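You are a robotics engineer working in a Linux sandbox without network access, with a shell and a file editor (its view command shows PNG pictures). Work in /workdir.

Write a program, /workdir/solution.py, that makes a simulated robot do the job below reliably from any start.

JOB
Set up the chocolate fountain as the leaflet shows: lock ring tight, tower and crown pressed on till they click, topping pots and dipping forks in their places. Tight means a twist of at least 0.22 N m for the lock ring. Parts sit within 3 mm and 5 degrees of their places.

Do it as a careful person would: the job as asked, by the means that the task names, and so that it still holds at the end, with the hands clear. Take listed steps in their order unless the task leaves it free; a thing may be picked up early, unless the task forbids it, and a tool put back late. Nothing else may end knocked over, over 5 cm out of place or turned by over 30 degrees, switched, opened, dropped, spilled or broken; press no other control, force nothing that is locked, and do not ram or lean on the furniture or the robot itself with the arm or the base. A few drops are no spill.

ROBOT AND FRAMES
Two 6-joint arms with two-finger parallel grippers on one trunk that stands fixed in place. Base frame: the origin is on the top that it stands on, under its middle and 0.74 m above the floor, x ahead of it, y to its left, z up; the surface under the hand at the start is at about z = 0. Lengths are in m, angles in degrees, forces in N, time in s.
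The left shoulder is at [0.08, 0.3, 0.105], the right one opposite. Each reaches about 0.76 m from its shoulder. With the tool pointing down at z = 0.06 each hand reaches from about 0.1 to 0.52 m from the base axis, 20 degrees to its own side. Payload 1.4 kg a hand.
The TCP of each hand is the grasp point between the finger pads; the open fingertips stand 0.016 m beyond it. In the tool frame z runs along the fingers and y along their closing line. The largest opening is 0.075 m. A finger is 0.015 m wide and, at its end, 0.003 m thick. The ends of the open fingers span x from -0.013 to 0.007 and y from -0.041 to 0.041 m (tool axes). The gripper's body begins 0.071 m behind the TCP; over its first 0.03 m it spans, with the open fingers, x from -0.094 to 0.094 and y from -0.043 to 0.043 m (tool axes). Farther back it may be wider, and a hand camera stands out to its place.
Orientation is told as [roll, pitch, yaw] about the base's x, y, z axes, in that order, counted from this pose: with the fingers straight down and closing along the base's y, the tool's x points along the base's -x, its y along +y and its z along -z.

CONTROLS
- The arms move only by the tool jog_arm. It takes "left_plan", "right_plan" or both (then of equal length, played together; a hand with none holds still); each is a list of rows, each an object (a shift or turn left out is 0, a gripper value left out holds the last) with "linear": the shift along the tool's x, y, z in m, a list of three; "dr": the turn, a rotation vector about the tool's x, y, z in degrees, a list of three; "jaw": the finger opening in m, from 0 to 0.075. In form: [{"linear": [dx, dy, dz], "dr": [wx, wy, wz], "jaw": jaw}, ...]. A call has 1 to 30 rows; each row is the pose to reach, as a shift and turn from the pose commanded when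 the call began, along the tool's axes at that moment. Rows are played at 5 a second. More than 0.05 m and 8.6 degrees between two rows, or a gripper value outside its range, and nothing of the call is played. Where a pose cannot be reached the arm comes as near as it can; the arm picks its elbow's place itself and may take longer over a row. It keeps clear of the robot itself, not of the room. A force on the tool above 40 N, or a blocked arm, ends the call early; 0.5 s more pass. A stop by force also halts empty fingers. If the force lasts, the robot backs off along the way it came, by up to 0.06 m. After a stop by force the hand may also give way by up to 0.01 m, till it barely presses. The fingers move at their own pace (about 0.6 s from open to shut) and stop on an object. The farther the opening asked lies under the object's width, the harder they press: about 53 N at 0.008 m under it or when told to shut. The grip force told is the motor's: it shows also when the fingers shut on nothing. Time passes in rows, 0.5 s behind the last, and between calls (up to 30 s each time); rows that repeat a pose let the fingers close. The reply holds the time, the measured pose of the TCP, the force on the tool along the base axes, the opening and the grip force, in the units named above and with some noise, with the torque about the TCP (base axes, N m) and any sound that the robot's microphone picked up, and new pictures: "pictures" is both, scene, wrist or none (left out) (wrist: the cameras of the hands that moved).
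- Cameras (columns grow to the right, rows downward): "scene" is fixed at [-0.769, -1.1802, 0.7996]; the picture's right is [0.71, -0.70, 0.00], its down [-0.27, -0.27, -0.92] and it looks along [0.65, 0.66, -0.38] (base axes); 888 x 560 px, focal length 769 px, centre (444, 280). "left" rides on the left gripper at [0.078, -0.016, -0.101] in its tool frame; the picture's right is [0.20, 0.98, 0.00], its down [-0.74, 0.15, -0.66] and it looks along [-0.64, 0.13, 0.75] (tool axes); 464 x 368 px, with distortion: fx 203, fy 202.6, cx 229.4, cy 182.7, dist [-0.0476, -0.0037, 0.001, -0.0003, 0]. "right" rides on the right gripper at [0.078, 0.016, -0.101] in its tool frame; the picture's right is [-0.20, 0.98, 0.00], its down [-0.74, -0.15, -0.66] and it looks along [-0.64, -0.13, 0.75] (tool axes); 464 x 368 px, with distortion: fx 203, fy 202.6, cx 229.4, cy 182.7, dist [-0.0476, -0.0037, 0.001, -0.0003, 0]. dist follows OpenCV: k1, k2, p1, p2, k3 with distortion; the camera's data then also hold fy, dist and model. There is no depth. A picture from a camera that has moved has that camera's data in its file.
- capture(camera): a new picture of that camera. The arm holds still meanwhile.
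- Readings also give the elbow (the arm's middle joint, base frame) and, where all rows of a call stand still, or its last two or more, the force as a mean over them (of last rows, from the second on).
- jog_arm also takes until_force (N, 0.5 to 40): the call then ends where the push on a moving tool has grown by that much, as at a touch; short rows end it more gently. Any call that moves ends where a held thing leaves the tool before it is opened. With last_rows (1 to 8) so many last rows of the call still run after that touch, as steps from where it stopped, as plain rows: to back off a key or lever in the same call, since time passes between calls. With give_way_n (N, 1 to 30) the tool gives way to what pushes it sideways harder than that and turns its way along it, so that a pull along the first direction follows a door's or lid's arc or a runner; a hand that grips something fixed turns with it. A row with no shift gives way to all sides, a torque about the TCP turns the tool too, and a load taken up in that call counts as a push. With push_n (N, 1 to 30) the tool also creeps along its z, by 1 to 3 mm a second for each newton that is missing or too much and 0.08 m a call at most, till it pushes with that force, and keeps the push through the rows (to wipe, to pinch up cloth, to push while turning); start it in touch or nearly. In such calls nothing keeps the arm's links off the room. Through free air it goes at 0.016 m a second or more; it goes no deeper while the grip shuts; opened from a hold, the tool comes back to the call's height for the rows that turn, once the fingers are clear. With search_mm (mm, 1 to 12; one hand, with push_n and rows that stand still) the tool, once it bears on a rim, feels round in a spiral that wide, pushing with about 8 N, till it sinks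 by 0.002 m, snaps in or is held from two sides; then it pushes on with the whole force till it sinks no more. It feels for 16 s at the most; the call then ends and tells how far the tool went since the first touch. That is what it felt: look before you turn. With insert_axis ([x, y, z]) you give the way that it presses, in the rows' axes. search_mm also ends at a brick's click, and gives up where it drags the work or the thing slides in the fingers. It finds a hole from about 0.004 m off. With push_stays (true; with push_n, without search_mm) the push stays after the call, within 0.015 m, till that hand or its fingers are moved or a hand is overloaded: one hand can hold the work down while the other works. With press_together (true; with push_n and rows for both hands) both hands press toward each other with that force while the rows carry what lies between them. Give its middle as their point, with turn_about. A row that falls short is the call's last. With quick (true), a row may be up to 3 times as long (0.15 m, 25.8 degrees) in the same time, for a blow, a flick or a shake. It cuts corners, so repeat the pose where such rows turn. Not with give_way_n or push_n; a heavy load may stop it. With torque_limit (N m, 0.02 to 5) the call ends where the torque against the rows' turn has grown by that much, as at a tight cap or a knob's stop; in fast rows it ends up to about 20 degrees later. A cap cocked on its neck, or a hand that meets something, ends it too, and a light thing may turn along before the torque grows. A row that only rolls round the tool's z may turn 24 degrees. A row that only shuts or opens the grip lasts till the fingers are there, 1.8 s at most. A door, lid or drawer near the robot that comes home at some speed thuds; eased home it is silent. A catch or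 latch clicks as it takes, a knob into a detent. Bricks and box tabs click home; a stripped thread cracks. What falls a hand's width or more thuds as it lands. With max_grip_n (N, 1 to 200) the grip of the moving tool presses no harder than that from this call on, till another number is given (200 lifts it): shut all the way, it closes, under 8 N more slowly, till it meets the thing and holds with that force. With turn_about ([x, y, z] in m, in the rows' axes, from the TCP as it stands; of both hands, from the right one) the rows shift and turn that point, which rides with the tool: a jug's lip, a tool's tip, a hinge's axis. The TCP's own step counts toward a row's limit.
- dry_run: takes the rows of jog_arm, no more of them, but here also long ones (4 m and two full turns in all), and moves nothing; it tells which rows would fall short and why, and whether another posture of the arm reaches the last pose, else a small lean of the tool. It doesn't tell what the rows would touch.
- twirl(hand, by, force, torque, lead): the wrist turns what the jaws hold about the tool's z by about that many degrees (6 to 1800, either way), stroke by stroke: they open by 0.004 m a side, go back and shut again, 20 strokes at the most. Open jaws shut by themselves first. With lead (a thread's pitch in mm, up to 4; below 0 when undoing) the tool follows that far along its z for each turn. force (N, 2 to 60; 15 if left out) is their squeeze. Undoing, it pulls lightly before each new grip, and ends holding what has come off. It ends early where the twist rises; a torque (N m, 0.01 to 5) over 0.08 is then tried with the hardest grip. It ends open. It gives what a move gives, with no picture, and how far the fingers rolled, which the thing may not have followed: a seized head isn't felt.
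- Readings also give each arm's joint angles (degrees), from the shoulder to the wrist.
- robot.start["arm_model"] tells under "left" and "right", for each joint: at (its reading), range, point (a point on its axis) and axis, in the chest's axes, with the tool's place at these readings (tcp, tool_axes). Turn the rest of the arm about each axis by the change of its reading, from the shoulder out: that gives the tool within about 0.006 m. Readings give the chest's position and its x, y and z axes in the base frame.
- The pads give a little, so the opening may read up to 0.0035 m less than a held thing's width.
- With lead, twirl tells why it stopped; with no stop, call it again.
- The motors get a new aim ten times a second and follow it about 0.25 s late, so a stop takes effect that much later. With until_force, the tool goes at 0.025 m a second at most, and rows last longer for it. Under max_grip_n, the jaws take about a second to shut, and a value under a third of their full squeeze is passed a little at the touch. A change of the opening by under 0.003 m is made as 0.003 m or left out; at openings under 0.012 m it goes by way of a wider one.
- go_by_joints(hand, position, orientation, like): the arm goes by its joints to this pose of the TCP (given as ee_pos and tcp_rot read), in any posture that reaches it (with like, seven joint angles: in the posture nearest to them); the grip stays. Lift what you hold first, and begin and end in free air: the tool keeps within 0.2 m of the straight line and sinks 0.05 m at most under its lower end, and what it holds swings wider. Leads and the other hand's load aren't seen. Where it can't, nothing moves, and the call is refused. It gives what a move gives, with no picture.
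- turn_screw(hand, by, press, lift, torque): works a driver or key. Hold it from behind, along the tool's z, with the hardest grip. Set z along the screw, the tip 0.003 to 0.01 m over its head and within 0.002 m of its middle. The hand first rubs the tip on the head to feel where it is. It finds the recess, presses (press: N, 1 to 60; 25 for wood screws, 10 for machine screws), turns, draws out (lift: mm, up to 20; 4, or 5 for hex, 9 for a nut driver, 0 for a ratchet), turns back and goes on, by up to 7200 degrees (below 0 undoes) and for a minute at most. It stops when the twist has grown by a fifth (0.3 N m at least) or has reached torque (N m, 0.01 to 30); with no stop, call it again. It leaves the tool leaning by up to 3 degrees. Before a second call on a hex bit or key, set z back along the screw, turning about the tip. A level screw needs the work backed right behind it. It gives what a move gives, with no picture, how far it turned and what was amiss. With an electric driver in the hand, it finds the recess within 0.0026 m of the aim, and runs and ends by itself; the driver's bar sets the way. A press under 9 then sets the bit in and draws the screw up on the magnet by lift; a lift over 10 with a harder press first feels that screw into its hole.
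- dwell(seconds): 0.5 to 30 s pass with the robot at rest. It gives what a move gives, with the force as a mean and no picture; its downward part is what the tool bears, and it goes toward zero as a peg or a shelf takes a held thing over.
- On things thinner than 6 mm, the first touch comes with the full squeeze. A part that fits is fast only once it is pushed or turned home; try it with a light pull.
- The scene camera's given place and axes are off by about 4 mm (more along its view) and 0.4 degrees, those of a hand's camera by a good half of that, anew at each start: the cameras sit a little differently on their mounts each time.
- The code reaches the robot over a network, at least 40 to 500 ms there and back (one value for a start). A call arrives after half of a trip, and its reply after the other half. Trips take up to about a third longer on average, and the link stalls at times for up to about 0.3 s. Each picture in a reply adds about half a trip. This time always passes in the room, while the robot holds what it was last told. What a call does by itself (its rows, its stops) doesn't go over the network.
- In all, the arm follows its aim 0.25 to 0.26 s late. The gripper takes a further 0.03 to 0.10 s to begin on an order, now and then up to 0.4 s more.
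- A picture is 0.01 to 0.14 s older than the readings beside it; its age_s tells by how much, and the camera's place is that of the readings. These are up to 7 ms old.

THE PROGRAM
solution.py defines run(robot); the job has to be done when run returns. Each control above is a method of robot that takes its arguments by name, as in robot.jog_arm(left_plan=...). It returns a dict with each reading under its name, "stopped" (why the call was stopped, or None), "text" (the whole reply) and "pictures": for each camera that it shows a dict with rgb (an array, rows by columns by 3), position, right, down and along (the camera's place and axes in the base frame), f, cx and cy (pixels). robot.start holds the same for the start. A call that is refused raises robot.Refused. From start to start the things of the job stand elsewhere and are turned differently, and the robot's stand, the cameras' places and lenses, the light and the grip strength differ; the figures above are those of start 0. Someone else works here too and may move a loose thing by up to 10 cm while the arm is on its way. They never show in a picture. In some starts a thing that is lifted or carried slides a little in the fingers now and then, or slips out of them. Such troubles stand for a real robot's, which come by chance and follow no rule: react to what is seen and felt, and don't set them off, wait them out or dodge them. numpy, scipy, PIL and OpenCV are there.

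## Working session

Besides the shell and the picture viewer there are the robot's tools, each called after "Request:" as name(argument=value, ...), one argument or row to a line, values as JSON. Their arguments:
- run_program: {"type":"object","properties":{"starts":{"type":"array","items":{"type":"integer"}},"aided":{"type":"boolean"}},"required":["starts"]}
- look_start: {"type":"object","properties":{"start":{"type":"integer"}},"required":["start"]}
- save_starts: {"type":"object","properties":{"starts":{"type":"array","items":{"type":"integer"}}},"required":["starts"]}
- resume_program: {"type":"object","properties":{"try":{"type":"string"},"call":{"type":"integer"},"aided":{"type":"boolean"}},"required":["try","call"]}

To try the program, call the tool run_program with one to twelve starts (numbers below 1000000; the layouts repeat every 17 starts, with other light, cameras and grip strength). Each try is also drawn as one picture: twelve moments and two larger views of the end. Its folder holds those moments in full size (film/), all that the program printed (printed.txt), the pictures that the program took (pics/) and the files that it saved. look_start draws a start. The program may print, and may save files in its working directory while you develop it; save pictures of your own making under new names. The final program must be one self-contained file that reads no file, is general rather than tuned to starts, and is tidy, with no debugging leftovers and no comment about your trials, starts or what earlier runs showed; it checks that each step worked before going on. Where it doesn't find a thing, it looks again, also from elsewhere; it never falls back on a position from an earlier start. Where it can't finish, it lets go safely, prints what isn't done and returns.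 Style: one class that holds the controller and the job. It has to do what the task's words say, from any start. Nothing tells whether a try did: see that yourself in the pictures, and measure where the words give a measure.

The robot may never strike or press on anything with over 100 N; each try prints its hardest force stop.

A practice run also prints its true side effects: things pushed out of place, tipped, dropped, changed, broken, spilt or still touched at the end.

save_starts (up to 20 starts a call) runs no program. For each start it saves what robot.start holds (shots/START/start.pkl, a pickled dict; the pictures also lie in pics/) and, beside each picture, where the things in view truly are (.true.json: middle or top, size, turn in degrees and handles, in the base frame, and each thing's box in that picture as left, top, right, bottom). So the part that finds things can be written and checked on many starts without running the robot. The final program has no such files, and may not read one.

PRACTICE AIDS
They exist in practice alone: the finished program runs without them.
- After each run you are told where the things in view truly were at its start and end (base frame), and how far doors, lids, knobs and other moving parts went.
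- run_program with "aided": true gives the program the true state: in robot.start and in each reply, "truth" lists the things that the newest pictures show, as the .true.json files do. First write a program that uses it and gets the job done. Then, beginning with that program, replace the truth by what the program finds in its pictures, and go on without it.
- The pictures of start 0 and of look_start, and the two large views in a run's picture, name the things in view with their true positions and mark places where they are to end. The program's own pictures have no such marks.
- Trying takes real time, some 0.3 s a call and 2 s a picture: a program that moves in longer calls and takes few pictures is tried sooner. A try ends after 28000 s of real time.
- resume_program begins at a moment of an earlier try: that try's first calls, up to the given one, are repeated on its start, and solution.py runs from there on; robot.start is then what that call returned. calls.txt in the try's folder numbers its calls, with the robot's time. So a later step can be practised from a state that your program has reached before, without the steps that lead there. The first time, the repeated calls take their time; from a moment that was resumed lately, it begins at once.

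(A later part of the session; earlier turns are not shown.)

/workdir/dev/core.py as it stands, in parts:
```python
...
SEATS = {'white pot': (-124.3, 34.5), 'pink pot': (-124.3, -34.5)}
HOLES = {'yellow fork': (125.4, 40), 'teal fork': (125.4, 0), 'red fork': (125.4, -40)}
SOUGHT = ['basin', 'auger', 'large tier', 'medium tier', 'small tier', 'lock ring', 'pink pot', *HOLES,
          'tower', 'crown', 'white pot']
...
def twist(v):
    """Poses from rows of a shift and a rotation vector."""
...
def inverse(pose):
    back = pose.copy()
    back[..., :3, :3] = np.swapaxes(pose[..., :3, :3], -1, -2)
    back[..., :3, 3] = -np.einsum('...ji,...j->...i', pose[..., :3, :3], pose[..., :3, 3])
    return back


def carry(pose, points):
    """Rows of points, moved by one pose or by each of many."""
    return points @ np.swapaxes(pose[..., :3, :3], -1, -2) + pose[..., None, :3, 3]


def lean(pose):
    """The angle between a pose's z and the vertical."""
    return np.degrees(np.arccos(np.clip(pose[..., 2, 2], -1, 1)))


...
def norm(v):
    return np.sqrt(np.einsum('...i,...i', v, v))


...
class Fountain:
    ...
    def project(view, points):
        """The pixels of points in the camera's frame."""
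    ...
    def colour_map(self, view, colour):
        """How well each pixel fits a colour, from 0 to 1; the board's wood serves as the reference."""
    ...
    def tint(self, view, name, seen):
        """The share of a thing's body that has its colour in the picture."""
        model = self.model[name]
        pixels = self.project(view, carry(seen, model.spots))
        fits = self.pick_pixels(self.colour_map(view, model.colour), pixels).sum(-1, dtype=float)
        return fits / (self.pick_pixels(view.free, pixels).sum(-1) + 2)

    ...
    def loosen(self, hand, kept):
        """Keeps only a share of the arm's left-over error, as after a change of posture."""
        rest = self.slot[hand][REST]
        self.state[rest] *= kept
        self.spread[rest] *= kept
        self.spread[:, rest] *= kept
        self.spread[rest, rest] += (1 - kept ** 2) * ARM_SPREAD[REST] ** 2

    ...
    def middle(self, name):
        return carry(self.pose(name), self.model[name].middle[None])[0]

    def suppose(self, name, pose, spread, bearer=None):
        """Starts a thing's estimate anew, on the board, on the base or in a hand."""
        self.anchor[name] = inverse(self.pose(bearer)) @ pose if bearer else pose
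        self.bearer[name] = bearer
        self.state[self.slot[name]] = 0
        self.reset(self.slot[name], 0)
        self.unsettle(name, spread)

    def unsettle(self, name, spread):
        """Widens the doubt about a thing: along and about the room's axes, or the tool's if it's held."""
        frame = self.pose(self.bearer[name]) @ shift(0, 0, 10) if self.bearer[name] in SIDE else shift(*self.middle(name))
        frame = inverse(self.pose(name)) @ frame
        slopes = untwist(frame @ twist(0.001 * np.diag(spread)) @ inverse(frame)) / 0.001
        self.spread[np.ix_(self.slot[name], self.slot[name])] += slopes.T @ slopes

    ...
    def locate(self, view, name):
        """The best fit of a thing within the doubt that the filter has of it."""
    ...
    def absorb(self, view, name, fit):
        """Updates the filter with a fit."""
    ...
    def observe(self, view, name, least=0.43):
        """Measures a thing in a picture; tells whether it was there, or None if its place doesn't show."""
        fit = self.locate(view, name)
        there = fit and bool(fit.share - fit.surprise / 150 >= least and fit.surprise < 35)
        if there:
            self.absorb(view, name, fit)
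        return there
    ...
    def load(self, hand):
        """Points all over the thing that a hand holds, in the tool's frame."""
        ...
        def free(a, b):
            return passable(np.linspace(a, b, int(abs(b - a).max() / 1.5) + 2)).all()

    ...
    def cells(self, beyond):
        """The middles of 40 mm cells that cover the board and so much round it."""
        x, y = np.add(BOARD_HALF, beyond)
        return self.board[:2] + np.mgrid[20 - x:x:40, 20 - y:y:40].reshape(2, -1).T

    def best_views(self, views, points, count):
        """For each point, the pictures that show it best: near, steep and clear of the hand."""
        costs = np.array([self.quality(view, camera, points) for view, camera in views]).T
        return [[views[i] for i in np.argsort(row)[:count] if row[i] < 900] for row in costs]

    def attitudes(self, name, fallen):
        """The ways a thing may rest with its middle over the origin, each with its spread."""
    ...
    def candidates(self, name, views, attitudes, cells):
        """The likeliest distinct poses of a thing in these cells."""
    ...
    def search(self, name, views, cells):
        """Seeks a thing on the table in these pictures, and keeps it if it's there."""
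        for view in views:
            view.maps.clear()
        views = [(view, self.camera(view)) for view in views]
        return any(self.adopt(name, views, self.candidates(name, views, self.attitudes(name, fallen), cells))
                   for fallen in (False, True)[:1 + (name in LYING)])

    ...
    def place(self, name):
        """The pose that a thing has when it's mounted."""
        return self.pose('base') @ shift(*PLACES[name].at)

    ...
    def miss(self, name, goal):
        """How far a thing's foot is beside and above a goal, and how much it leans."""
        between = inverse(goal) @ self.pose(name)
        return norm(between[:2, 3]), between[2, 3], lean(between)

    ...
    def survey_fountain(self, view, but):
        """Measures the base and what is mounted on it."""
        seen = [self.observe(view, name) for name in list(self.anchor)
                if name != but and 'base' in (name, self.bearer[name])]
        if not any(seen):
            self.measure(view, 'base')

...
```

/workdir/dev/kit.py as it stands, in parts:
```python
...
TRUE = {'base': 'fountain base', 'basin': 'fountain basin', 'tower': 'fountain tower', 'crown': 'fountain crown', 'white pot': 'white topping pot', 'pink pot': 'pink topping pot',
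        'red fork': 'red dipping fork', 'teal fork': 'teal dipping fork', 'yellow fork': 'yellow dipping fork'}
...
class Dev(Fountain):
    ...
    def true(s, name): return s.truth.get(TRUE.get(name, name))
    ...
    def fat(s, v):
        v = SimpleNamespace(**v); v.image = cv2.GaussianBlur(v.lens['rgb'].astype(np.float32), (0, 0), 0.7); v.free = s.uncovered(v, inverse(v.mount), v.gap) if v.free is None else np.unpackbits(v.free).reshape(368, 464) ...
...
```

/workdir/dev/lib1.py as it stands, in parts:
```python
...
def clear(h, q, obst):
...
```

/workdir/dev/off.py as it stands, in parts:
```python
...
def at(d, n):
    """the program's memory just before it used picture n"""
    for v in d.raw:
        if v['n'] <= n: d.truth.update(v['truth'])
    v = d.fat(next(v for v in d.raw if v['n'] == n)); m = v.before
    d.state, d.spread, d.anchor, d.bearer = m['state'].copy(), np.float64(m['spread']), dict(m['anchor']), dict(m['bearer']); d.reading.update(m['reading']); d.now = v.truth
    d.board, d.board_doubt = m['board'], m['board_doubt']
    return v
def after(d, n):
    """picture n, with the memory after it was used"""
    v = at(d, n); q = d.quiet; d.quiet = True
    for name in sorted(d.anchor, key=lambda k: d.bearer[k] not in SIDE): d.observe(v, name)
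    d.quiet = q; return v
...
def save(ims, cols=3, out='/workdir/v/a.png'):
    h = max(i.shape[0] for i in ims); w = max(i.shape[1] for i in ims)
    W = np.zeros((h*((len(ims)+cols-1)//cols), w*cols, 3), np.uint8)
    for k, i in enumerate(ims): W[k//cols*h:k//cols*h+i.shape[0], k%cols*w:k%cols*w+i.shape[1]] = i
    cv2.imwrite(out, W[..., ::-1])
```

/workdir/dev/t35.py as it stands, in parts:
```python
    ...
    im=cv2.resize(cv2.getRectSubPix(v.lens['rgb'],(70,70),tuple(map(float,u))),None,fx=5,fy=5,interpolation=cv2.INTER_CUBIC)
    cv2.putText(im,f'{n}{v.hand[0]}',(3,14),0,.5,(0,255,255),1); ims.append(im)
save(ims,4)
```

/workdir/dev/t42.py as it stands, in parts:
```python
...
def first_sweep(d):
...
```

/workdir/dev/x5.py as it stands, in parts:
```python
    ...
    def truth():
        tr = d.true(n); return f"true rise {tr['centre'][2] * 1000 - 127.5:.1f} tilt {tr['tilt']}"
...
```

View /workdir/v/a.png

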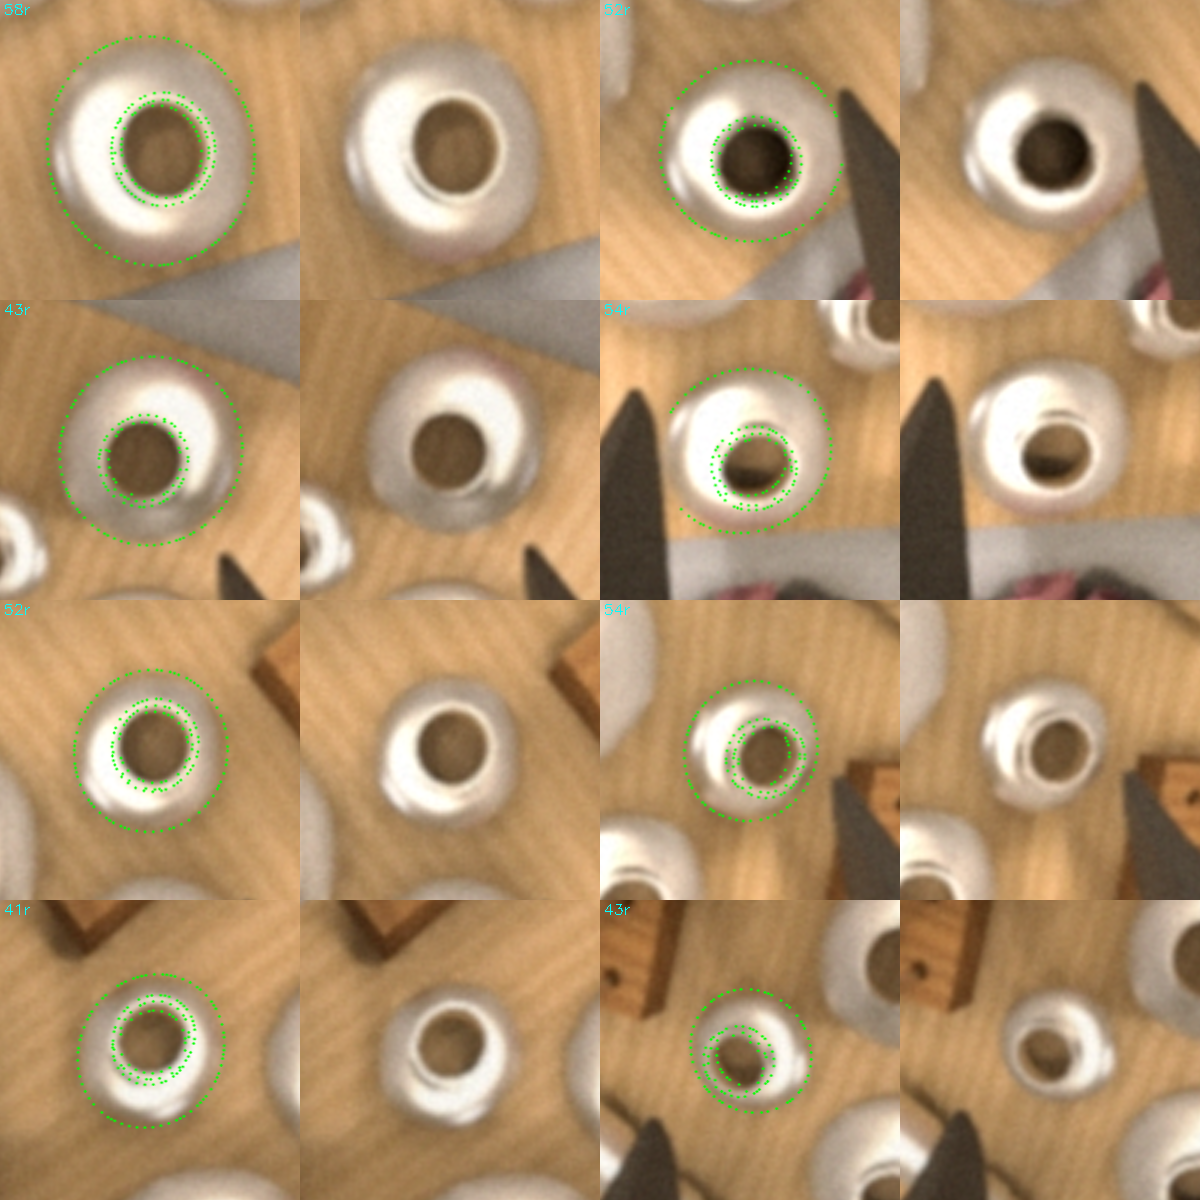

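```bash
cd /workdir/dev; cat > t43.py <<'E'
from t42 import *
import sys
def trial(d,name,views,pose,spread):
    kept = d.state.copy(), d.spread.copy(), dict(d.anchor); d.suppose(name, pose, spread); rows=[]; m=d.model[name]
    around=np.arange(0,360,12.)
    for view, camera in d.best_views(views, carry(pose, m.spots).mean(0)[None], 4)[0]:
        d.loosen(view.hand, 0); fit = d.locate(view, name)
        if fit:
            if not rows: d.unsettle(name, (15, 15, 0, 0, 0, 0))
            u=d.project(view,carry(fit.seen,m.points)); hull=cv2.convexHull(np.float32(u))[:,0]; c=hull.mean(0)
            mask=np.zeros(view.free.shape,np.uint8); cv2.fillConvexPoly(mask,np.int32(np.round(hull)),1)
            halo=(cv2.dilate(mask,np.ones((9,9),np.uint8))>cv2.dilate(mask,np.ones((3,3),np.uint8)))&view.free
            rows.append((fit.share,d.tint(view,name,fit.seen),fit.surprise,float(d.colour_map(view,m.colour)[halo].astype(float).mean())))
            d.absorb(view, name, fit)
    pose = d.pose(name); d.state, d.spread, d.anchor = kept
    return np.array(rows).reshape(-1,4),pose
R={}
for run in sys.argv[2:]:
    d=load(run); views=first_sweep(d); vs=[(v,d.camera(v)) for v in views]; K=d.known
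    if len(K['anchor'])<14: continue
    P={n:K['anchor'][n]@twist(K['state'][d.slot[n]]) for n in SOUGHT}; M={n:carry(P[n],d.model[n].middle[None])[0] for n in P}
    for name in SOUGHT:
        if name in ('large tier','medium tier','small tier','crown','white pot','tower'):
            for v in views: v.maps.clear()
            for fallen in (False,True)[:1+(name=='tower')]:
              for pose,spread in d.candidates(name,vs,d.attitudes(name,fallen),d.cells(50 if name in SEATS else 10)):
                rows,pose=trial(d,name,vs,pose,spread); c=carry(pose,d.model[name].middle[None])[0]; who=min(M,key=lambda n:norm(M[n]-c))
                R.setdefault((run,name),[]).append((rows,who,norm(M[who]-c),fallen))
        d.suppose(name,P[name],d.attitudes(name,False)[0][1])
    pickle.dump(R,open(sys.argv[1],'wb')); print(run,flush=True)
E
(timeout 560 python t43.py /tmp/r1.pkl 036_start75 036_start68 036_start69 036_start76 036_start73 036_start74  > /tmp/a.txt 2>&1 &  timeout 560 python t43.py /tmp/r2.pkl 036_start70 036_start78 036_start71 036_start72 036_start77 036_start79 > /tmp/b.txt 2>&1; wait); cat /tmp/a.txt /tmp/b.txt
cat > t44.py <<'E'
import pickle, numpy as np
R={**pickle.load(open('/tmp/r1.pkl','rb')),**pickle.load(open('/tmp/r2.pkl','rb'))}
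old=lambda r:(r[:,0]*np.minimum(1,.3+r[:,1])-.004*r[:,2]).sum()/(len(r)+.3)
for name in ('large tier','medium tier','small tier','tower','crown','white pot'):
    print(name)
    for (run,n),C in R.items():
        if n!=name: continue
        good=[c for c in C if c[1]==n and c[2]<9 and len(c[0])]; bad=[c for c in C if not(c[1]==n and c[2]<9) and len(c[0])]
        f=lambda c:f'{100*old(c[0]):.0f} (sh{100*c[0][:,0].mean():.0f} ti{100*c[0][:,1].mean():.0f} ha{100*c[0][:,3].mean():.0f})'
        g=max(good,key=lambda c:old(c[0]),default=None); B=sorted(bad,key=lambda c:-old(c[0]))[:2]
        print('  ',run[-2:],g and f(g),'|',*[f'{f(b)} {b[1][:6]}+{b[2]:.0f}{"F" if b[3] else ""};' for b in B])
E
python t44.py
```

```text
036_start75
036_start68
036_start69
036_start76
036_start73
036_start74
036_start70
036_start78
036_start71
036_start72
036_start77
036_start79
large tier
   75 35 (sh40 ti94 ha3) | 23 (sh26 ti70 ha65) white +2; 20 (sh24 ti62 ha23) medium+6;
   68 45 (sh50 ti94 ha8) | 21 (sh26 ti64 ha66) white +17; 21 (sh27 ti55 ha14) medium+6;
   69 45 (sh50 ti93 ha4) | 19 (sh23 ti60 ha27) medium+7; 12 (sh34 ti12 ha34) lock r+9;
   76 56 (sh62 ti92 ha6) | 22 (sh25 ti69 ha68) white +5; 22 (sh27 ti61 ha28) medium+6;
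   73 58 (sh64 ti91 ha6) | 17 (sh30 ti31 ha38) lock r+7; 16 (sh24 ti46 ha18) medium+6;
   74 51 (sh56 ti95 ha6) | 19 (sh22 ti69 ha31) medium+16; 10 (sh13 ti57 ha51) tower+45;
   70 28 (sh32 ti93 ha2) | 20 (sh32 ti39 ha36) white +3; 18 (sh31 ti39 ha40) crown+5;
   78 56 (sh62 ti95 ha6) | 27 (sh41 ti45 ha54) white +2; 27 (sh41 ti45 ha54) white +2;
   71 59 (sh64 ti94 ha12) | 26 (sh41 ti42 ha37) white +2; 24 (sh31 ti56 ha17) medium+7;
   72 41 (sh46 ti93 ha7) | 19 (sh24 ti64 ha27) medium+6; 18 (sh31 ti34 ha39) crown+4;
   77 55 (sh60 ti93 ha10) | 22 (sh29 ti65 ha21) medium+2; 16 (sh21 ti55 ha56) white +16;
   79 48 (sh53 ti95 ha9) | 23 (sh27 ti65 ha20) medium+2; 19 (sh24 ti63 ha65) white +6;
medium tier
   75 29 (sh33 ti92 ha9) | 28 (sh31 ti70 ha66) white +1; 16 (sh24 ti41 ha51) pink p+5;
   68 44 (sh49 ti90 ha4) | 20 (sh22 ti70 ha67) white +11; 19 (sh26 ti52 ha2) small +5;
   69 36 (sh41 ti91 ha6) | 20 (sh30 ti45 ha1) small +1; 12 (sh36 ti15 ha33) lock r+10;
   76 49 (sh53 ti91 ha8) | 32 (sh37 ti65 ha65) white +4; 14 (sh27 ti30 ha7) crown+8;
   73 57 (sh62 ti86 ha5) | 15 (sh28 ti28 ha42) lock r+8; 13 (sh26 ti29 ha3) white +7;
   74 57 (sh62 ti88 ha18) | 16 (sh27 ti34 ha28) white +6; 14 (sh24 ti37 ha4) small +4;
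   70 28 (sh31 ti90 ha9) | 18 (sh27 ti45 ha38) white +4; 17 (sh24 ti47 ha1) small +5;
   78 41 (sh46 ti90 ha6) | 22 (sh32 ti48 ha51) white +5; 19 (sh28 ti47 ha1) small +3;
   71 51 (sh55 ti92 ha5) | 24 (sh35 ti46 ha36) white +1; 23 (sh33 ti50 ha0) small +2;
   72 41 (sh47 ti92 ha12) | 21 (sh30 ti44 ha1) small +2; 21 (sh27 ti57 ha63) pink p+8;
   77 60 (sh66 ti90 ha11) | 22 (sh32 ti47 ha22) small +1; 22 (sh26 ti71 ha61) white +5;
   79 53 (sh59 ti90 ha5) | 26 (sh30 ti73 ha66) white +2; 22 (sh33 ti46 ha1) small +2;
small tier
   75 31 (sh34 ti80 ha0) | 26 (sh28 ti83 ha66) white +5; 20 (sh29 ti45 ha0) crown+7;
   68 38 (sh42 ti90 ha1) | 31 (sh34 ti89 ha77) white +6; 19 (sh28 ti45 ha0) crown+6;
   69 34 (sh38 ti74 ha1) | 22 (sh31 ti47 ha0) crown+6; 21 (sh33 ti43 ha0) white +8;
   76 48 (sh52 ti84 ha2) | 29 (sh32 ti77 ha64) white +4; 27 (sh31 ti77 ha64) white +3;
   73 52 (sh57 ti77 ha0) | 21 (sh31 ti42 ha4) crown+6; 20 (sh31 ti42 ha37) lock r+7;
   74 52 (sh57 ti83 ha2) | 21 (sh31 ti46 ha21) white +11; 17 (sh23 ti52 ha19) crown+8;
   70 39 (sh42 ti84 ha1) | 22 (sh31 ti49 ha27) crown+5; 21 (sh30 ti52 ha34) white +5;
   78 35 (sh39 ti87 ha0) | 20 (sh26 ti57 ha42) white +6; 18 (sh29 ti41 ha1) crown+7;
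   71 47 (sh51 ti92 ha0) | 28 (sh35 ti59 ha31) white +6; 24 (sh31 ti58 ha37) white +6;
   72 37 (sh41 ti89 ha1) | 22 (sh33 ti45 ha21) crown+6; 21 (sh32 ti49 ha25) crown+5;
   77 55 (sh59 ti91 ha4) | 30 (sh32 ti86 ha62) white +6; 19 (sh28 ti45 ha3) crown+6;
   79 45 (sh50 ti85 ha0) | 24 (sh26 ti91 ha62) white +8; 22 (sh31 ti46 ha2) crown+7;
tower
   75 39 (sh43 ti88 ha20) | 20 (sh23 ti92 ha47) tower+36F; 19 (sh21 ti93 ha79) white +39F;
   68 37 (sh41 ti93 ha1) | 29 (sh37 ti55 ha14) tower+35F; 26 (sh29 ti76 ha58) crown+159;
   69 35 (sh39 ti92 ha46) | 24 (sh27 ti77 ha76) tower+52F; 24 (sh27 ti91 ha83) tower+38F;
   76 51 (sh62 ti63 ha15) | 22 (sh24 ti85 ha77) white +50; 20 (sh22 ti76 ha74) white +15F;
   73 61 (sh66 ti86 ha4) | 30 (sh33 ti93 ha54) pink p+126F; 29 (sh32 ti82 ha48) pink p+38F;
   74 49 (sh53 ti85 ha44) | 25 (sh29 ti95 ha59) pink p+105F; 23 (sh26 ti78 ha53) crown+46F;
   70 43 (sh46 ti90 ha4) | 24 (sh27 ti86 ha45) white +47; 23 (sh25 ti84 ha47) white +47;
   78 47 (sh51 ti92 ha0) | 30 (sh34 ti80 ha98) crown+175F; 24 (sh26 ti83 ha68) white +40F;
   71 58 (sh63 ti92 ha2) | 23 (sh27 ti68 ha52) tower+58F; 22 (sh26 ti76 ha51) tower+12F;
   72 43 (sh47 ti87 ha36) | 26 (sh29 ti95 ha85) lock r+131; 24 (sh29 ti69 ha13) white +42;
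   77 56 (sh61 ti82 ha41) | 23 (sh25 ti72 ha48) tower+98F; 21 (sh23 ti93 ha79) crown+155;
   79 51 (sh56 ti86 ha37) | 26 (sh28 ti77 ha66) tower+92F; 21 (sh23 ti86 ha80) lock r+126;
crown
   75 72 (sh78 ti95 ha0) | 34 (sh37 ti91 ha81) white +4; 17 (sh19 ti95 ha89) large +179;
   68 84 (sh90 ti95 ha0) | 24 (sh28 ti92 ha74) white +7; 20 (sh22 ti92 ha72) white +9;
   69 74 (sh81 ti92 ha0) | 41 (sh45 ti72 ha3) white +7; 20 (sh22 ti94 ha96) tower+33;
   76 76 (sh82 ti94 ha10) | 35 (sh38 ti82 ha77) white +1; 34 (sh38 ti82 ha77) white +1;
   73 76 (sh82 ti93 ha1) | 39 (sh42 ti92 ha14) white +7; 38 (sh42 ti92 ha13) white +7;
   74 76 (sh82 ti94 ha11) | 38 (sh42 ti89 ha17) white +8; 38 (sh42 ti89 ha17) white +8;
   70 62 (sh68 ti92 ha30) | 40 (sh44 ti82 ha35) white +3; 37 (sh41 ti78 ha35) white +3;
   78 72 (sh78 ti94 ha0) | 34 (sh38 ti83 ha38) white +7; 33 (sh37 ti83 ha39) white +7;
   71 73 (sh79 ti95 ha0) | 40 (sh45 ti89 ha56) white +3; 37 (sh41 ti89 ha51) white +3;
   72 72 (sh77 ti93 ha26) | 34 (sh37 ti88 ha24) white +9; 33 (sh37 ti86 ha24) white +9;
   77 79 (sh86 ti94 ha0) | 27 (sh31 ti87 ha61) white +9; 27 (sh32 ti84 ha58) white +9;
   79 81 (sh88 ti95 ha0) | 32 (sh35 ti85 ha75) white +4; 24 (sh28 ti95 ha88) tower+30;
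white pot
   75 48 (sh52 ti90 ha64) | 19 (sh24 ti58 ha54) basin+145; 14 (sh16 ti95 ha87) large +163;
   68 58 (sh66 ti91 ha75) | 20 (sh22 ti93 ha81) tower+134; 18 (sh19 ti92 ha72) lock r+72;
   69 57 (sh63 ti73 ha0) | 21 (sh23 ti86 ha87) tower+65; 18 (sh20 ti95 ha78) pink p+107;
   76 45 (sh51 ti80 ha64) | 22 (sh26 ti90 ha100) crown+159; 21 (sh24 ti93 ha80) pink p+155;
   73 65 (sh72 ti87 ha2) | 24 (sh26 ti90 ha96) lock r+124; 24 (sh26 ti94 ha76) lock r+125;
   74 59 (sh65 ti85 ha6) | 19 (sh21 ti93 ha74) crown+146; 14 (sh15 ti95 ha100) basin+228;
   70 56 (sh62 ti82 ha34) | 35 (sh44 ti65 ha35) crown+5; 19 (sh22 ti93 ha97) crown+69;
   78 60 (sh65 ti84 ha28) | 22 (sh26 ti92 ha97) pink p+132; 22 (sh24 ti95 ha100) basin+99;
   71 65 (sh71 ti89 ha33) | 28 (sh33 ti91 ha100) crown+124; 23 (sh26 ti95 ha81) tower+102;
   72 67 (sh73 ti89 ha1) | 24 (sh28 ti91 ha94) crown+91; 23 (sh26 ti91 ha95) crown+88;
   77 57 (sh62 ti86 ha62) | 23 (sh28 ti89 ha98) tower+63; 21 (sh24 ti95 ha80) lock r+73;
   79 42 (sh45 ti87 ha61) | 22 (sh24 ti91 ha80) pink p+127; 21 (sh23 ti94 ha84) tower+95;
```

```bash
cd /workdir/dev; sed 's/  */ /g' ../runs/036_start69/dev.txt | tail -42 | cut -c1-170; cat > t45.py <<'E'
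from off import *
import sys,re
for run in sys.argv[1:]:
    d=load(run); L=open(d.folder+'/dev.txt').read().splitlines(); d.quiet=True
    rel=[int(l.split(']')[0][1:]) for l in L if 'released' in l][-3:]
    for name,n in zip(HOLES,rel):
        v=at(d,n); d.survey_fountain(v,name); d.suppose(name,d.place(name),(2,2,3,3,3,2),'base'); ok=d.observe(v,name,0.36); t=d.true(name)['tilt']
        out=f'{run[-2:]} {name[:3]} true {t} | {ok} sh{d.fit.share:.2f} {lean(d.pose(name)):.1f}'
        later=[x for x in d.raw if x['n']>n and x['hand']!=v.hand and TRUE[name] in x['truth']]
        if len(later)>1:
            w=d.fat(later[1]); d.reading.update(w.before['reading']); d.loosen(w.hand,0); d.survey_fountain(w,name); ok=d.observe(w,name,0.36)
            out+=f' | true {w.truth[TRUE[name]]["tilt"]} {ok} sh{d.fit.share if d.fit else 0:.2f} {d.miss(name,d.place(name))[2]:.1f} foot {d.miss(name,d.place(name))[0]:.1f}'
        print(out)
E
python t45.py 036_start68 036_start69 036_start70 036_start71 036_start73 036_start74 036_start75 036_start76 036_start77 036_start78 036_start79
```

```text
[498] align 1.1 1.4 0.6 [-128.2 -8.1 46.4] lean 0.6 true [-131 -6 48] 2
[500] sink 2 [1.5 7.5 0.2] [-1.1, 1.7, 8.9] [-127.4 -7.2 41.5] lean 0.2 true [-131 -4 43] 2
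[502] sink 2 [2.3 3.1 1. ] [-0.3, -1.5, 1.3] [-125.3 -8.1 37.1] lean 1.0 true [-128 -5 39] 3
[506] align 2.2 0.6 0.5 [-125.4 -8.7 36.6] lean 0.6 true [-128 -5 38] 2
[510] align 2.1 0.4 0.5 [-125.7 -8.9 36.4] lean 0.5 true [-128 -6 38] 2
[514] align 2.1 0.3 0.5 [-125.7 -8.9 36.3] lean 0.5 true [-128 -6 38] 3
[518] released [0.45, 0.44]
[518] INSTALL pink pot True [-128.8 -7.4 34. ] lean 0.0 true [-127 -5 34] 0
[518] CK pink pot t=954 wall 2716 cpu 334 rss 269 free 1297
[518] fetch yellow fork False ('right', 20, 45, 12)
[526] gap 10.9 12 [ 0.7 0.5 -0.7 0. -0. -0.2]
[531] post left -0.9 [ -3.9 -23.6 129.7 37.1 42.3 -25.7]
[538] align 1.0 -0.8 0.4 [130.5 12. 109.1] lean 0.4 true [131 12 109] 1
[541] sink 26 [ 1.7 22.3 0. ] [1.7, 0.6, 1.1] [129.7 11.4 95.3] lean 0.0 true [130 11 95] 0
[544] prop [0.7 0.5 1.7] [1.0, 0.5, 1.8] [129.4 13.9 73.3] lean 1.7 true [129 14 74] 2
[548] released [0.71, 0.73]
[548] INSTALL yellow fork True [131. 12.5 72.9] lean 0.0 true [130 12 74] 0
[548] CK yellow fork t=1021 wall 2951 cpu 367 rss 269 free 1293
[548] fetch teal fork False ('right', 22, 30, 12)
[558] gap 11.2 12 [-0. -0.3 0.7 -0. -0.2 -0.1]
[563] post left -0.8 [ -5.7 1.5 114.4 40.2 36.2 -9. ]
[570] align 0.3 0.9 0.4 [122.3 -26.4 110.8] lean 0.4 true [122 -28 111] 0
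[573] sink 26 [ 1.7 18.5 1.1] [-1.1, -1.2, -0.6] [121.7 -26.9 91.4] lean 1.1 true [121 -28 92] 1
[576] prop [0.6 0.2 1.8] [0.8, 0.6, 3.1] [121. -25.2 73.1] lean 1.8 true [121 -27 74] 2
[580] released [0.73, 0.71]
[580] INSTALL teal fork True [122.5 -26.7 72.9] lean 0.0 true [124 -27 74] 3
[580] CK teal fork t=1086 wall 3155 cpu 396 rss 269 free 2055
[580] fetch red fork False ('right', 20, 30, 12)
[590] gap 11.2 12 [0.1 1.1 0.5 0. 0.5 0. ]
[595] post left -0.1 [ -0.2 -14.8 128.1 26.5 30.8 -41.4]
[602] align 1.7 0.3 0.7 [112.6 -65.5 110.2] lean 0.7 true [112 -66 110] 2
[607] align 1.3 -1.4 0.7 [113.3 -66.1 108.5] lean 0.7 true [113 -66 108] 3
[611] align 1.0 0.4 0.3 [113.4 -66.3 110.3] lean 0.3 true [113 -66 110] 3
[614] sink 26 [ 0.8 33.7 0.2] [-0.6, 0.2, 4.1] [113.4 -66.4 106.6] lean 0.2 true [114 -66 106] 5
[617] l red fork: NO 0.33 n61 s2 [116. -64.2 106.6] lean 1.4 true [116 -64 106] 6
[617] sink 26 [ 7.4 33.9 5.3] [-0.8, 0.6, 3.4] [117.1 -63.2 106.6] lean 5.3 true [116 -64 106] 6
[620] sink 26 [ 0.8 24.9 0.2] [0.1, 0.4, -0.3] [113.3 -67.6 97.9] lean 0.2 true [112 -69 98] 1
[623] prop [2.1 0.7 2. ] [1.5, 0.5, 1.3] [112.4 -64.8 73.6] lean 2.0 true [112 -66 74] 2
[627] released [0.68, 0.68]
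[627] INSTALL red fork True [114. -65.9 72.9] lean 0.0 true [110 -69 73] 5
[627] CK red fork t=1190 wall 3480 cpu 452 rss 269 free 2527
[629] CK end t=1201 wall 3489 cpu 452 rss 269 free 2527
68 yel true 3 | True sh0.67 2.7 | true 3 True sh0.59 2.4 foot 3.4
68 tea true 3 | True sh0.57 1.8 | true 3 True sh0.66 1.9 foot 2.5
68 red true 0 | True sh0.50 1.0
69 yel true 0 | True sh0.75 1.5 | true 0 True sh0.71 0.2 foot 0.5
69 tea true 3 | True sh0.72 2.7 | true 4 True sh0.62 2.1 foot 1.6
69 red true 5 | True sh0.71 2.5
70 yel true 2 | True sh0.69 2.0 | true 2 True sh0.59 2.7 foot 1.0
70 tea true 3 | True sh0.70 2.1 | true 3 True sh0.70 2.1 foot 0.9
70 red true 3 | True sh0.56 2.5
71 yel true 3 | True sh0.77 3.4 | true 3 True sh0.86 3.6 foot 1.5
71 tea true 3 | True sh0.73 3.2 | true 3 True sh0.80 3.3 foot 0.9
71 red true 4 | False sh0.36 0.0 | true 4 True sh0.68 3.5 foot 2.0
73 yel true 2 | True sh0.68 3.6 | true 2 True sh0.87 4.0 foot 3.9
73 tea true 3 | True sh0.81 3.0 | true 3 True sh0.76 2.9 foot 0.3
73 red true 3 | True sh0.81 2.5
74 yel true 3 | True sh0.72 2.5 | true 3 True sh0.60 2.6 foot 1.3
74 tea true 3 | True sh0.75 4.1 | true 3 True sh0.77 3.5 foot 1.1
74 red true 2 | True sh0.58 2.2
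75 yel true 4 | True sh0.69 2.1 | true 4 True sh0.59 2.3 foot 2.8
75 tea true 2 | True sh0.69 2.0 | true 2 True sh0.70 1.8 foot 0.5
75 red true 5 | True sh0.69 4.7
76 yel true 2 | True sh0.67 2.6 | true 2 True sh0.71 2.2 foot 0.9
76 tea true 2 | True sh0.73 1.8 | true 2 True sh0.65 1.8 foot 0.4
76 red true 3 | True sh0.62 4.2
77 yel true 3 | True sh0.74 3.5 | true 3 True sh0.60 3.5 foot 1.3
77 tea true 2 | True sh0.76 2.2 | true 2 True sh0.83 2.2 foot 0.4
77 red true 4 | True sh0.65 3.4
78 yel true 2 | True sh0.74 2.0 | true 2 True sh0.68 2.0 foot 0.4
78 tea true 2 | True sh0.79 3.2 | true 2 True sh0.75 2.2 foot 1.4
78 red true 3 | True sh0.74 2.5
79 yel true 3 | True sh0.63 1.4 | true 3 True sh0.64 1.5 foot 2.4
79 tea true 5 | True sh0.71 2.6 | true 5 True sh0.67 3.4 foot 1.0
79 red true 2 | True sh0.64 2.8
```

```bash
cd /workdir/dev; cat x10.py; cat > t46.py <<'E'
from off import *
import sys
d=load(sys.argv[1]); name=sys.argv[2]+' fork'; ims=[]
for n in map(int,sys.argv[3:]):
    v=after(d,n); u=d.project(v,carry(inverse(d.camera(v))@d.pose(name),np.array([[0,0,35.]])))[0]
    im=cv2.resize(cv2.getRectSubPix(v.lens['rgb'],(130,130),tuple(map(float,u))),None,fx=3,fy=3,interpolation=cv2.INTER_CUBIC)
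    cv2.putText(im,f'{n}{v.hand[0]}',(3,14),0,.5,(0,255,255),1); ims.append(im)
save(ims,3)
E
python - <<'E'
from off import *
d=load('036_start73'); print([(v['n'],v['hand'][0]) for v in d.raw if v['n']>480])
E
sed 's/  */ /g' ../runs/036_start73/dev.txt | tail -32 | cut -c1-150
```

```text
WAYS = {
 'E': ((0,7,12,15,19,21), (0,0,7,7,3,3), (26,7,5,0,0,0), (0,0,-0.5,-0.5,1.8,1.8), (0,0,0,1.5,1.5,1.5)),
 'G': ((0,7,12,15,17), (0,0,6,6,6), (26,7,5,0,0), (0,0,0.8,0.8,0.8), (0,0,0,1,1)),
}
class X(Dev):
    count = 0
    def fine(s, n):
        P = inverse(s.place(n)) @ s.pose(n); m = carry(P, s.model[n].middle[None])[0]; Q = turn('z', -s.way) @ P; k = carry(Q, s.model[n].middle[None])[0]
        return f"tip {Q[:3, 3]} mid {k[:2]} |{norm(m[:2]):.1f}| lean {lean(P):.1f}"
    def prop(s, name, goal, first=0):
        hand = s.bearer[name]; kind, a = [('E', 0), ('G', 90), ('E', 90), ('G', 0), ('E', 180), ('G', 270), ('E', 270), ('G', 180)][s.count % 8]; s.count += 1
        poses, push = weave(WAYS[kind]); x, y, _ = (inverse(goal) @ s.pose(hand))[:3, 1]; s.way = atan(y, x) + a; s.kind = f'{kind}{a}'
        s.trace(hand, s.bring(name, goal @ turn('z', s.way) @ poses[first:]), push[first:]); s.watch(hand, name)
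        s.say('PROP', s.kind, f'way {s.way % 360:.0f}', s.fine(name), s.reading[hand + '_force'])
        return s.miss(name, goal)[1] < 4
    def release(s, hand, name, *a):
        super().release(hand, name, *a)
        if name in s.anchor and name in HOLES: s.unsettle(name, (1, 1, 0, 1, 1, 0)); s.watch(hand, name); s.say('REST', s.kind, f'way {s.way % 360:.0f}', s.fine(name), s.rel(name)); s.rest = s.pose(name); s.hand = hand
    def again(s, name):
        hand = s.hand; grip = s.hold[hand]; s.suppose(name, s.rest, (0.5, 0.5, 0.5, 0.5, 0.5, 0), 'base')
        like = s.pose(hand) @ inverse(grip.pose); tool = respin(s.pose(name), like) @ grip.pose
        s.settle(hand, up(3, tool), 1.5); s.glide(hand, tool); s.grip(hand, 0)
        if not s.grasps(hand): s.say('missed'); s.grip(hand, grip.opening); s.glide(hand, up(30, s.pose(hand))); return
        s.suppose(name, s.pose(name), (1.5, 1.5, 1.5, 2, 4, 2), hand)
        s.glide(hand, s.bring(name, up(12, s.place(name))), 3); s.watch(hand, name); s.watch(hand, name)
        s.prop(name, s.place(name), 5); s.release(hand, name, s.place(name), 'base')
    def work(s):
        s.prepare(); s.count = int(s.random.integers(8)) if 0 else int(abs(s.pose('base')[1, 3])) % 8
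        for n in HOLES:
            if s.install(n):
                for _ in range(3): s.again(n)
        s.retire()
def run(robot):
    X(robot).go(limit=420, helped=False)
[(481, 'r'), (482, 'l'), (486, 'r'), (487, 'l'), (490, 'r'), (491, 'l'), (493, 'r'), (494, 'l'), (496, 'r'), (497, 'l'), (501, 'r'), (504, 'r'), (507, 'r'), (513, 'r'), (515, 'l'), (517, 'r'), (518, 'l'), (522, 'r'), (523, 'l'), (527, 'r'), (528, 'l'), (531, 'r'), (532, 'l'), (534, 'r'), (535, 'l'), (537, 'r'), (538, 'l'), (542, 'r'), (545, 'r'), (549, 'r'), (555, 'r'), (557, 'l'), (559, 'r'), (560, 'l'), (564, 'r'), (565, 'l'), (568, 'r'), (569, 'l'), (571, 'r'), (572, 'l'), (574, 'r'), (575, 'l'), (579, 'r')]
[465] fetch yellow fork False ('right', 23, 15, 12)
[475] gap 11.0 12 [ 0.1 0.4 -1.2 -0.1 0. 0.3]
[480] post left 0.3 [ 83.3 -11. 93.8 58.2 116.3 40.1]
[487] align 1.8 -1.0 0.5 [ 39. -126.5 108.9] lean 0.5 true [ 39 -126 109] 1
[491] align 0.5 -0.2 0.2 [ 40.2 -125.4 109.8] lean 0.2 true [ 40 -125 110] 1
[494] sink 26 [ 0.6 25.5 0.3] [1.7, 0.7, 0.6] [ 39.4 -125.5 98.5] lean 0.3 true [ 39 -125 99] 1
[497] prop [0.4 2.1 2.2] [1.0, -1.1, 0.6] [ 38.6 -124.4 75. ] lean 2.2 true [ 38 -124 76] 1
[501] released [0.68, 0.69]
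[501] INSTALL yellow fork True [ 39.8 -125.4 72.9] lean 0.0 true [ 38 -124 74] 2
[501] CK yellow fork t=902 wall 2563 cpu 334 rss 257 free 1299
[501] fetch teal fork False ('right', 22, 30, 12)
[511] gap 11.0 12 [ 0. -0.2 -0.7 0.1 -0.1 0.1]
[516] post left -0.3 [ 87.1 -29.3 125.7 38.6 122.9 52.5]
[523] align 1.6 -1.6 0.6 [ -1.1 -124.8 108.3] lean 0.5 true [ -1 -124 109] 1
[528] align 1.2 1.8 0.5 [ 0.2 -124.8 111.7] lean 0.5 true [ 0 -125 112] 1
[532] align 0.9 0.3 0.5 [ -0.3 -125.8 110.3] lean 0.5 true [ -1 -126 111] 1
[535] sink 26 [ 0.2 24. 0.4] [-0.1, -0.3, 1.4] [ -0.6 -125.4 96.9] lean 0.4 true [ -1 -125 98] 1
[538] prop [ 1.1 -0.3 2.4] [0.5, -1.3, 0.7] [ -1.6 -123. 72.6] lean 2.4 true [ -2 -123 74] 2
[542] released [0.8, 0.8]
[542] INSTALL teal fork True [ -0.2 -125.4 72.9] lean 0.0 true [ -2 -123 74] 3
[542] CK teal fork t=971 wall 2778 cpu 364 rss 257 free 1298
[542] fetch red fork False ('right', 22, 15, 12)
[553] gap 11.0 12 [-0.7 -0.3 -0.1 -0. -0.2 0.1]
[558] post left -0.3 [ 74.3 -32.4 126.9 31.8 89.3 11.6]
[565] align 1.8 0.2 0.9 [ -41.1 -125.7 110.2] lean 0.9 true [ -42 -125 111] 1
[569] align 1.0 -0.5 0.6 [ -40.2 -126. 109.5] lean 0.6 true [ -41 -125 110] 0
[572] sink 26 [ 0.3 22.9 0.4] [0.8, 0.1, 0.2] [ -40.4 -125.3 95.8] lean 0.4 true [ -41 -125 96] 1
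[575] prop [ 0.1 -0.1 1.9] [-0.5, -0.2, 3.3] [ -40.5 -123.6 72.9] lean 1.9 true [ -41 -123 74] 2
[579] released [0.8, 0.81]
[579] INSTALL red fork True [ -40.2 -125.3 72.9] lean 0.0 true [ -41 -123 74] 3
[579] CK red fork t=1041 wall 3001 cpu 396 rss 257 free 1292
[581] CK end t=1051 wall 3016 cpu 397 rss 257 free 1290
```

```bash
cd /workdir/dev; python t46.py 036_start73 teal 531 532 537 538 542 564 565 575 579
```

```text
(no output)
```

View /workdir/v/a.png

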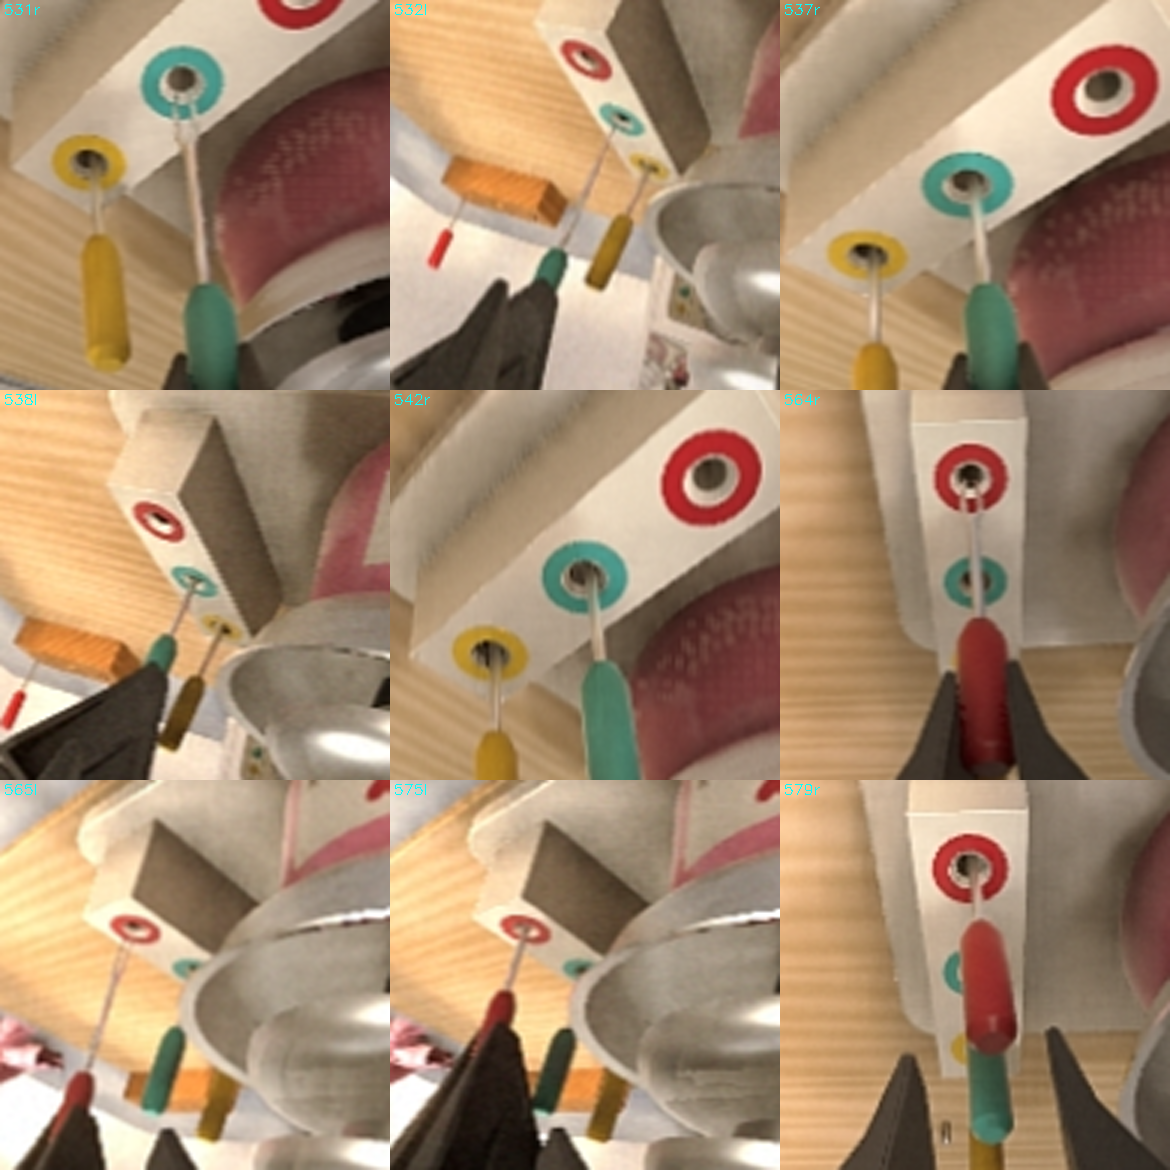

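```bash
cd /workdir; grep -h REST runs/034_*/dev.txt runs/035_*/dev.txt | sed 's/  */ /g' | python3 -c "
import sys,re,numpy as np
rows=[]
for l in sys.stdin:
    m=re.search(r'REST (\S+) .*tip \[(.*?)\] mid \[(.*?)\] \|(.*?)\| lean (\S+) .*true \[.*\] (\d+)',l)
    if not m: continue
    tip=np.array(m[2].split(),float)[:2]; mid=np.array(m[3].split(),float); h=tip+(mid-tip)*85/52.5
    rows.append((int(m[6]),float(m[5]),float(m[4]),np.hypot(*h),m[1]))
for t in range(8):
    r=[x for x in rows if x[0]==t]
    if r: print(t,'lean',[x[1] for x in r],'\n   handle',[round(float(x[3]),1) for x in r],[x[4] for x in r])
"; cd dev; cat > t45.py <<'E'
from off import *
import sys,re
rows=[]
for run in sys.argv[1:]:
    d=load(run); L=open(d.folder+'/dev.txt').read().splitlines(); d.quiet=True
    rel=[int(l.split(']')[0][1:]) for l in L if 'released' in l][-3:]
    for name,n in zip(list(HOLES)[:2],rel):
        later=[x for x in d.raw if x['n']>n+14 and TRUE[name] in x['truth']]
        pairs=[(a,b) for a,b in zip(later,later[1:]) if a['hand']=='right' and b['hand']=='left' and b['n']==a['n']+1]
        for a,b in pairs[::3]:
            v=at(d,a['n']); w=d.fat(b); del d.anchor[name]; d.loosen('left',0.5); d.survey_fountain(w,name); d.survey_fountain(v,name)
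            d.suppose(name,d.place(name),(0,0,0.5,0,0,0),'base'); i=d.slot[name]; d.spread[i,i]+=np.array([1,1,0,3.5,3.5,0])**2
            ok=[d.observe(x,name,0.36) for x in (w,v)]
            P=inverse(d.place(name))@d.pose(name)
            if all(ok): rows.append((b['truth'][TRUE[name]]['tilt'],lean(P),norm(carry(P,np.array([[0,0,85.]]))[0,:2]),run[-2:]+name[0]))
for t in range(8):
    r=[x for x in rows if x[0]==t]
    if r: print(t,' '.join(f'{x[3]}:{x[1]:.1f}/{x[2]:.1f}' for x in r))
E
python t45.py 036_start68 036_start69 036_start70 036_start71 036_start73 036_start74 036_start75 036_start76 036_start77 036_start78 036_start79
```

```text
0 lean [0.6, 0.7, 0.5, 0.8, 0.3, 0.6, 0.4, 0.2, 0.1, 0.4] 
   handle [1.2, 1.3, 1.5, 1.3, 1.4, 1.8, 1.0, 1.4, 1.0, 1.0] ['G0', 'G270', 'G180', 'G90', 'E180', 'G180', 'E180', 'G90', 'E90', 'E180']
1 lean [0.9, 2.2, 0.2] 
   handle [0.3, 1.1, 1.6] ['G180', 'G0', 'G180']
2 lean [2.7, 2.4, 2.0, 2.5, 2.9, 1.6, 2.0, 1.4, 2.0, 2.0, 2.4, 1.5, 1.9, 1.7, 2.1] 
   handle [3.9, 3.3, 3.4, 3.5, 4.0, 2.8, 3.7, 2.8, 3.3, 3.0, 3.1, 2.8, 2.9, 3.0, 3.5] ['E0', 'E270', 'E180', 'E90', 'E270', 'G270', 'G180', 'E0', 'G180', 'E0', 'G90', 'G0', 'G270', 'G180', 'E0']
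3 lean [2.1, 2.4, 2.0, 2.4, 2.6, 3.2, 3.2, 2.3, 2.8, 2.3, 2.6, 2.7, 2.8, 2.7] 
   handle [3.1, 3.9, 3.4, 3.9, 3.9, 4.0, 4.2, 3.5, 4.1, 3.4, 3.9, 4.1, 4.2, 3.8] ['E180', 'E0', 'G90', 'G0', 'G270', 'E0', 'E0', 'G90', 'E90', 'G0', 'E270', 'G270', 'E270', 'E270']
4 lean [3.3, 3.9, 3.1, 4.8, 4.1, 4.0] 
   handle [5.2, 4.9, 4.4, 5.6, 4.9, 5.1] ['G90', 'E90', 'E90', 'E270', 'G270', 'E270']
0 69y:0.1/0.8 69y:0.2/0.5 69y:0.4/0.5 69y:0.3/0.5
2 70y:2.2/3.3 73y:1.8/2.9 73y:2.2/3.0 75t:1.9/3.2 76y:1.8/2.7 76y:2.2/3.4 76t:2.0/2.7 76t:1.9/2.7 77t:2.2/3.5 77t:2.1/3.4 78y:2.0/3.3 78y:1.6/3.3 78y:1.5/2.3 78t:1.9/2.9 78t:1.6/2.7
3 68y:3.7/5.4 68y:3.3/5.1 68y:3.5/4.9 68t:2.8/4.7 68t:3.1/4.2 70t:2.7/4.1 70t:2.4/3.3 71y:3.3/5.0 71y:3.4/4.9 71t:3.5/4.4 71t:1.8/3.8 74y:2.1/3.4 74y:2.8/4.5 74y:2.9/3.7 74t:2.9/4.4 74t:3.2/4.4 77y:2.9/4.0 79y:3.2/5.2 79y:3.0/4.8 79y:3.0/4.6
4 69t:4.1/5.7 69t:4.3/5.9 69t:4.4/5.9 75y:3.1/4.6
5 79t:4.6/6.3 79t:4.4/6.2
```

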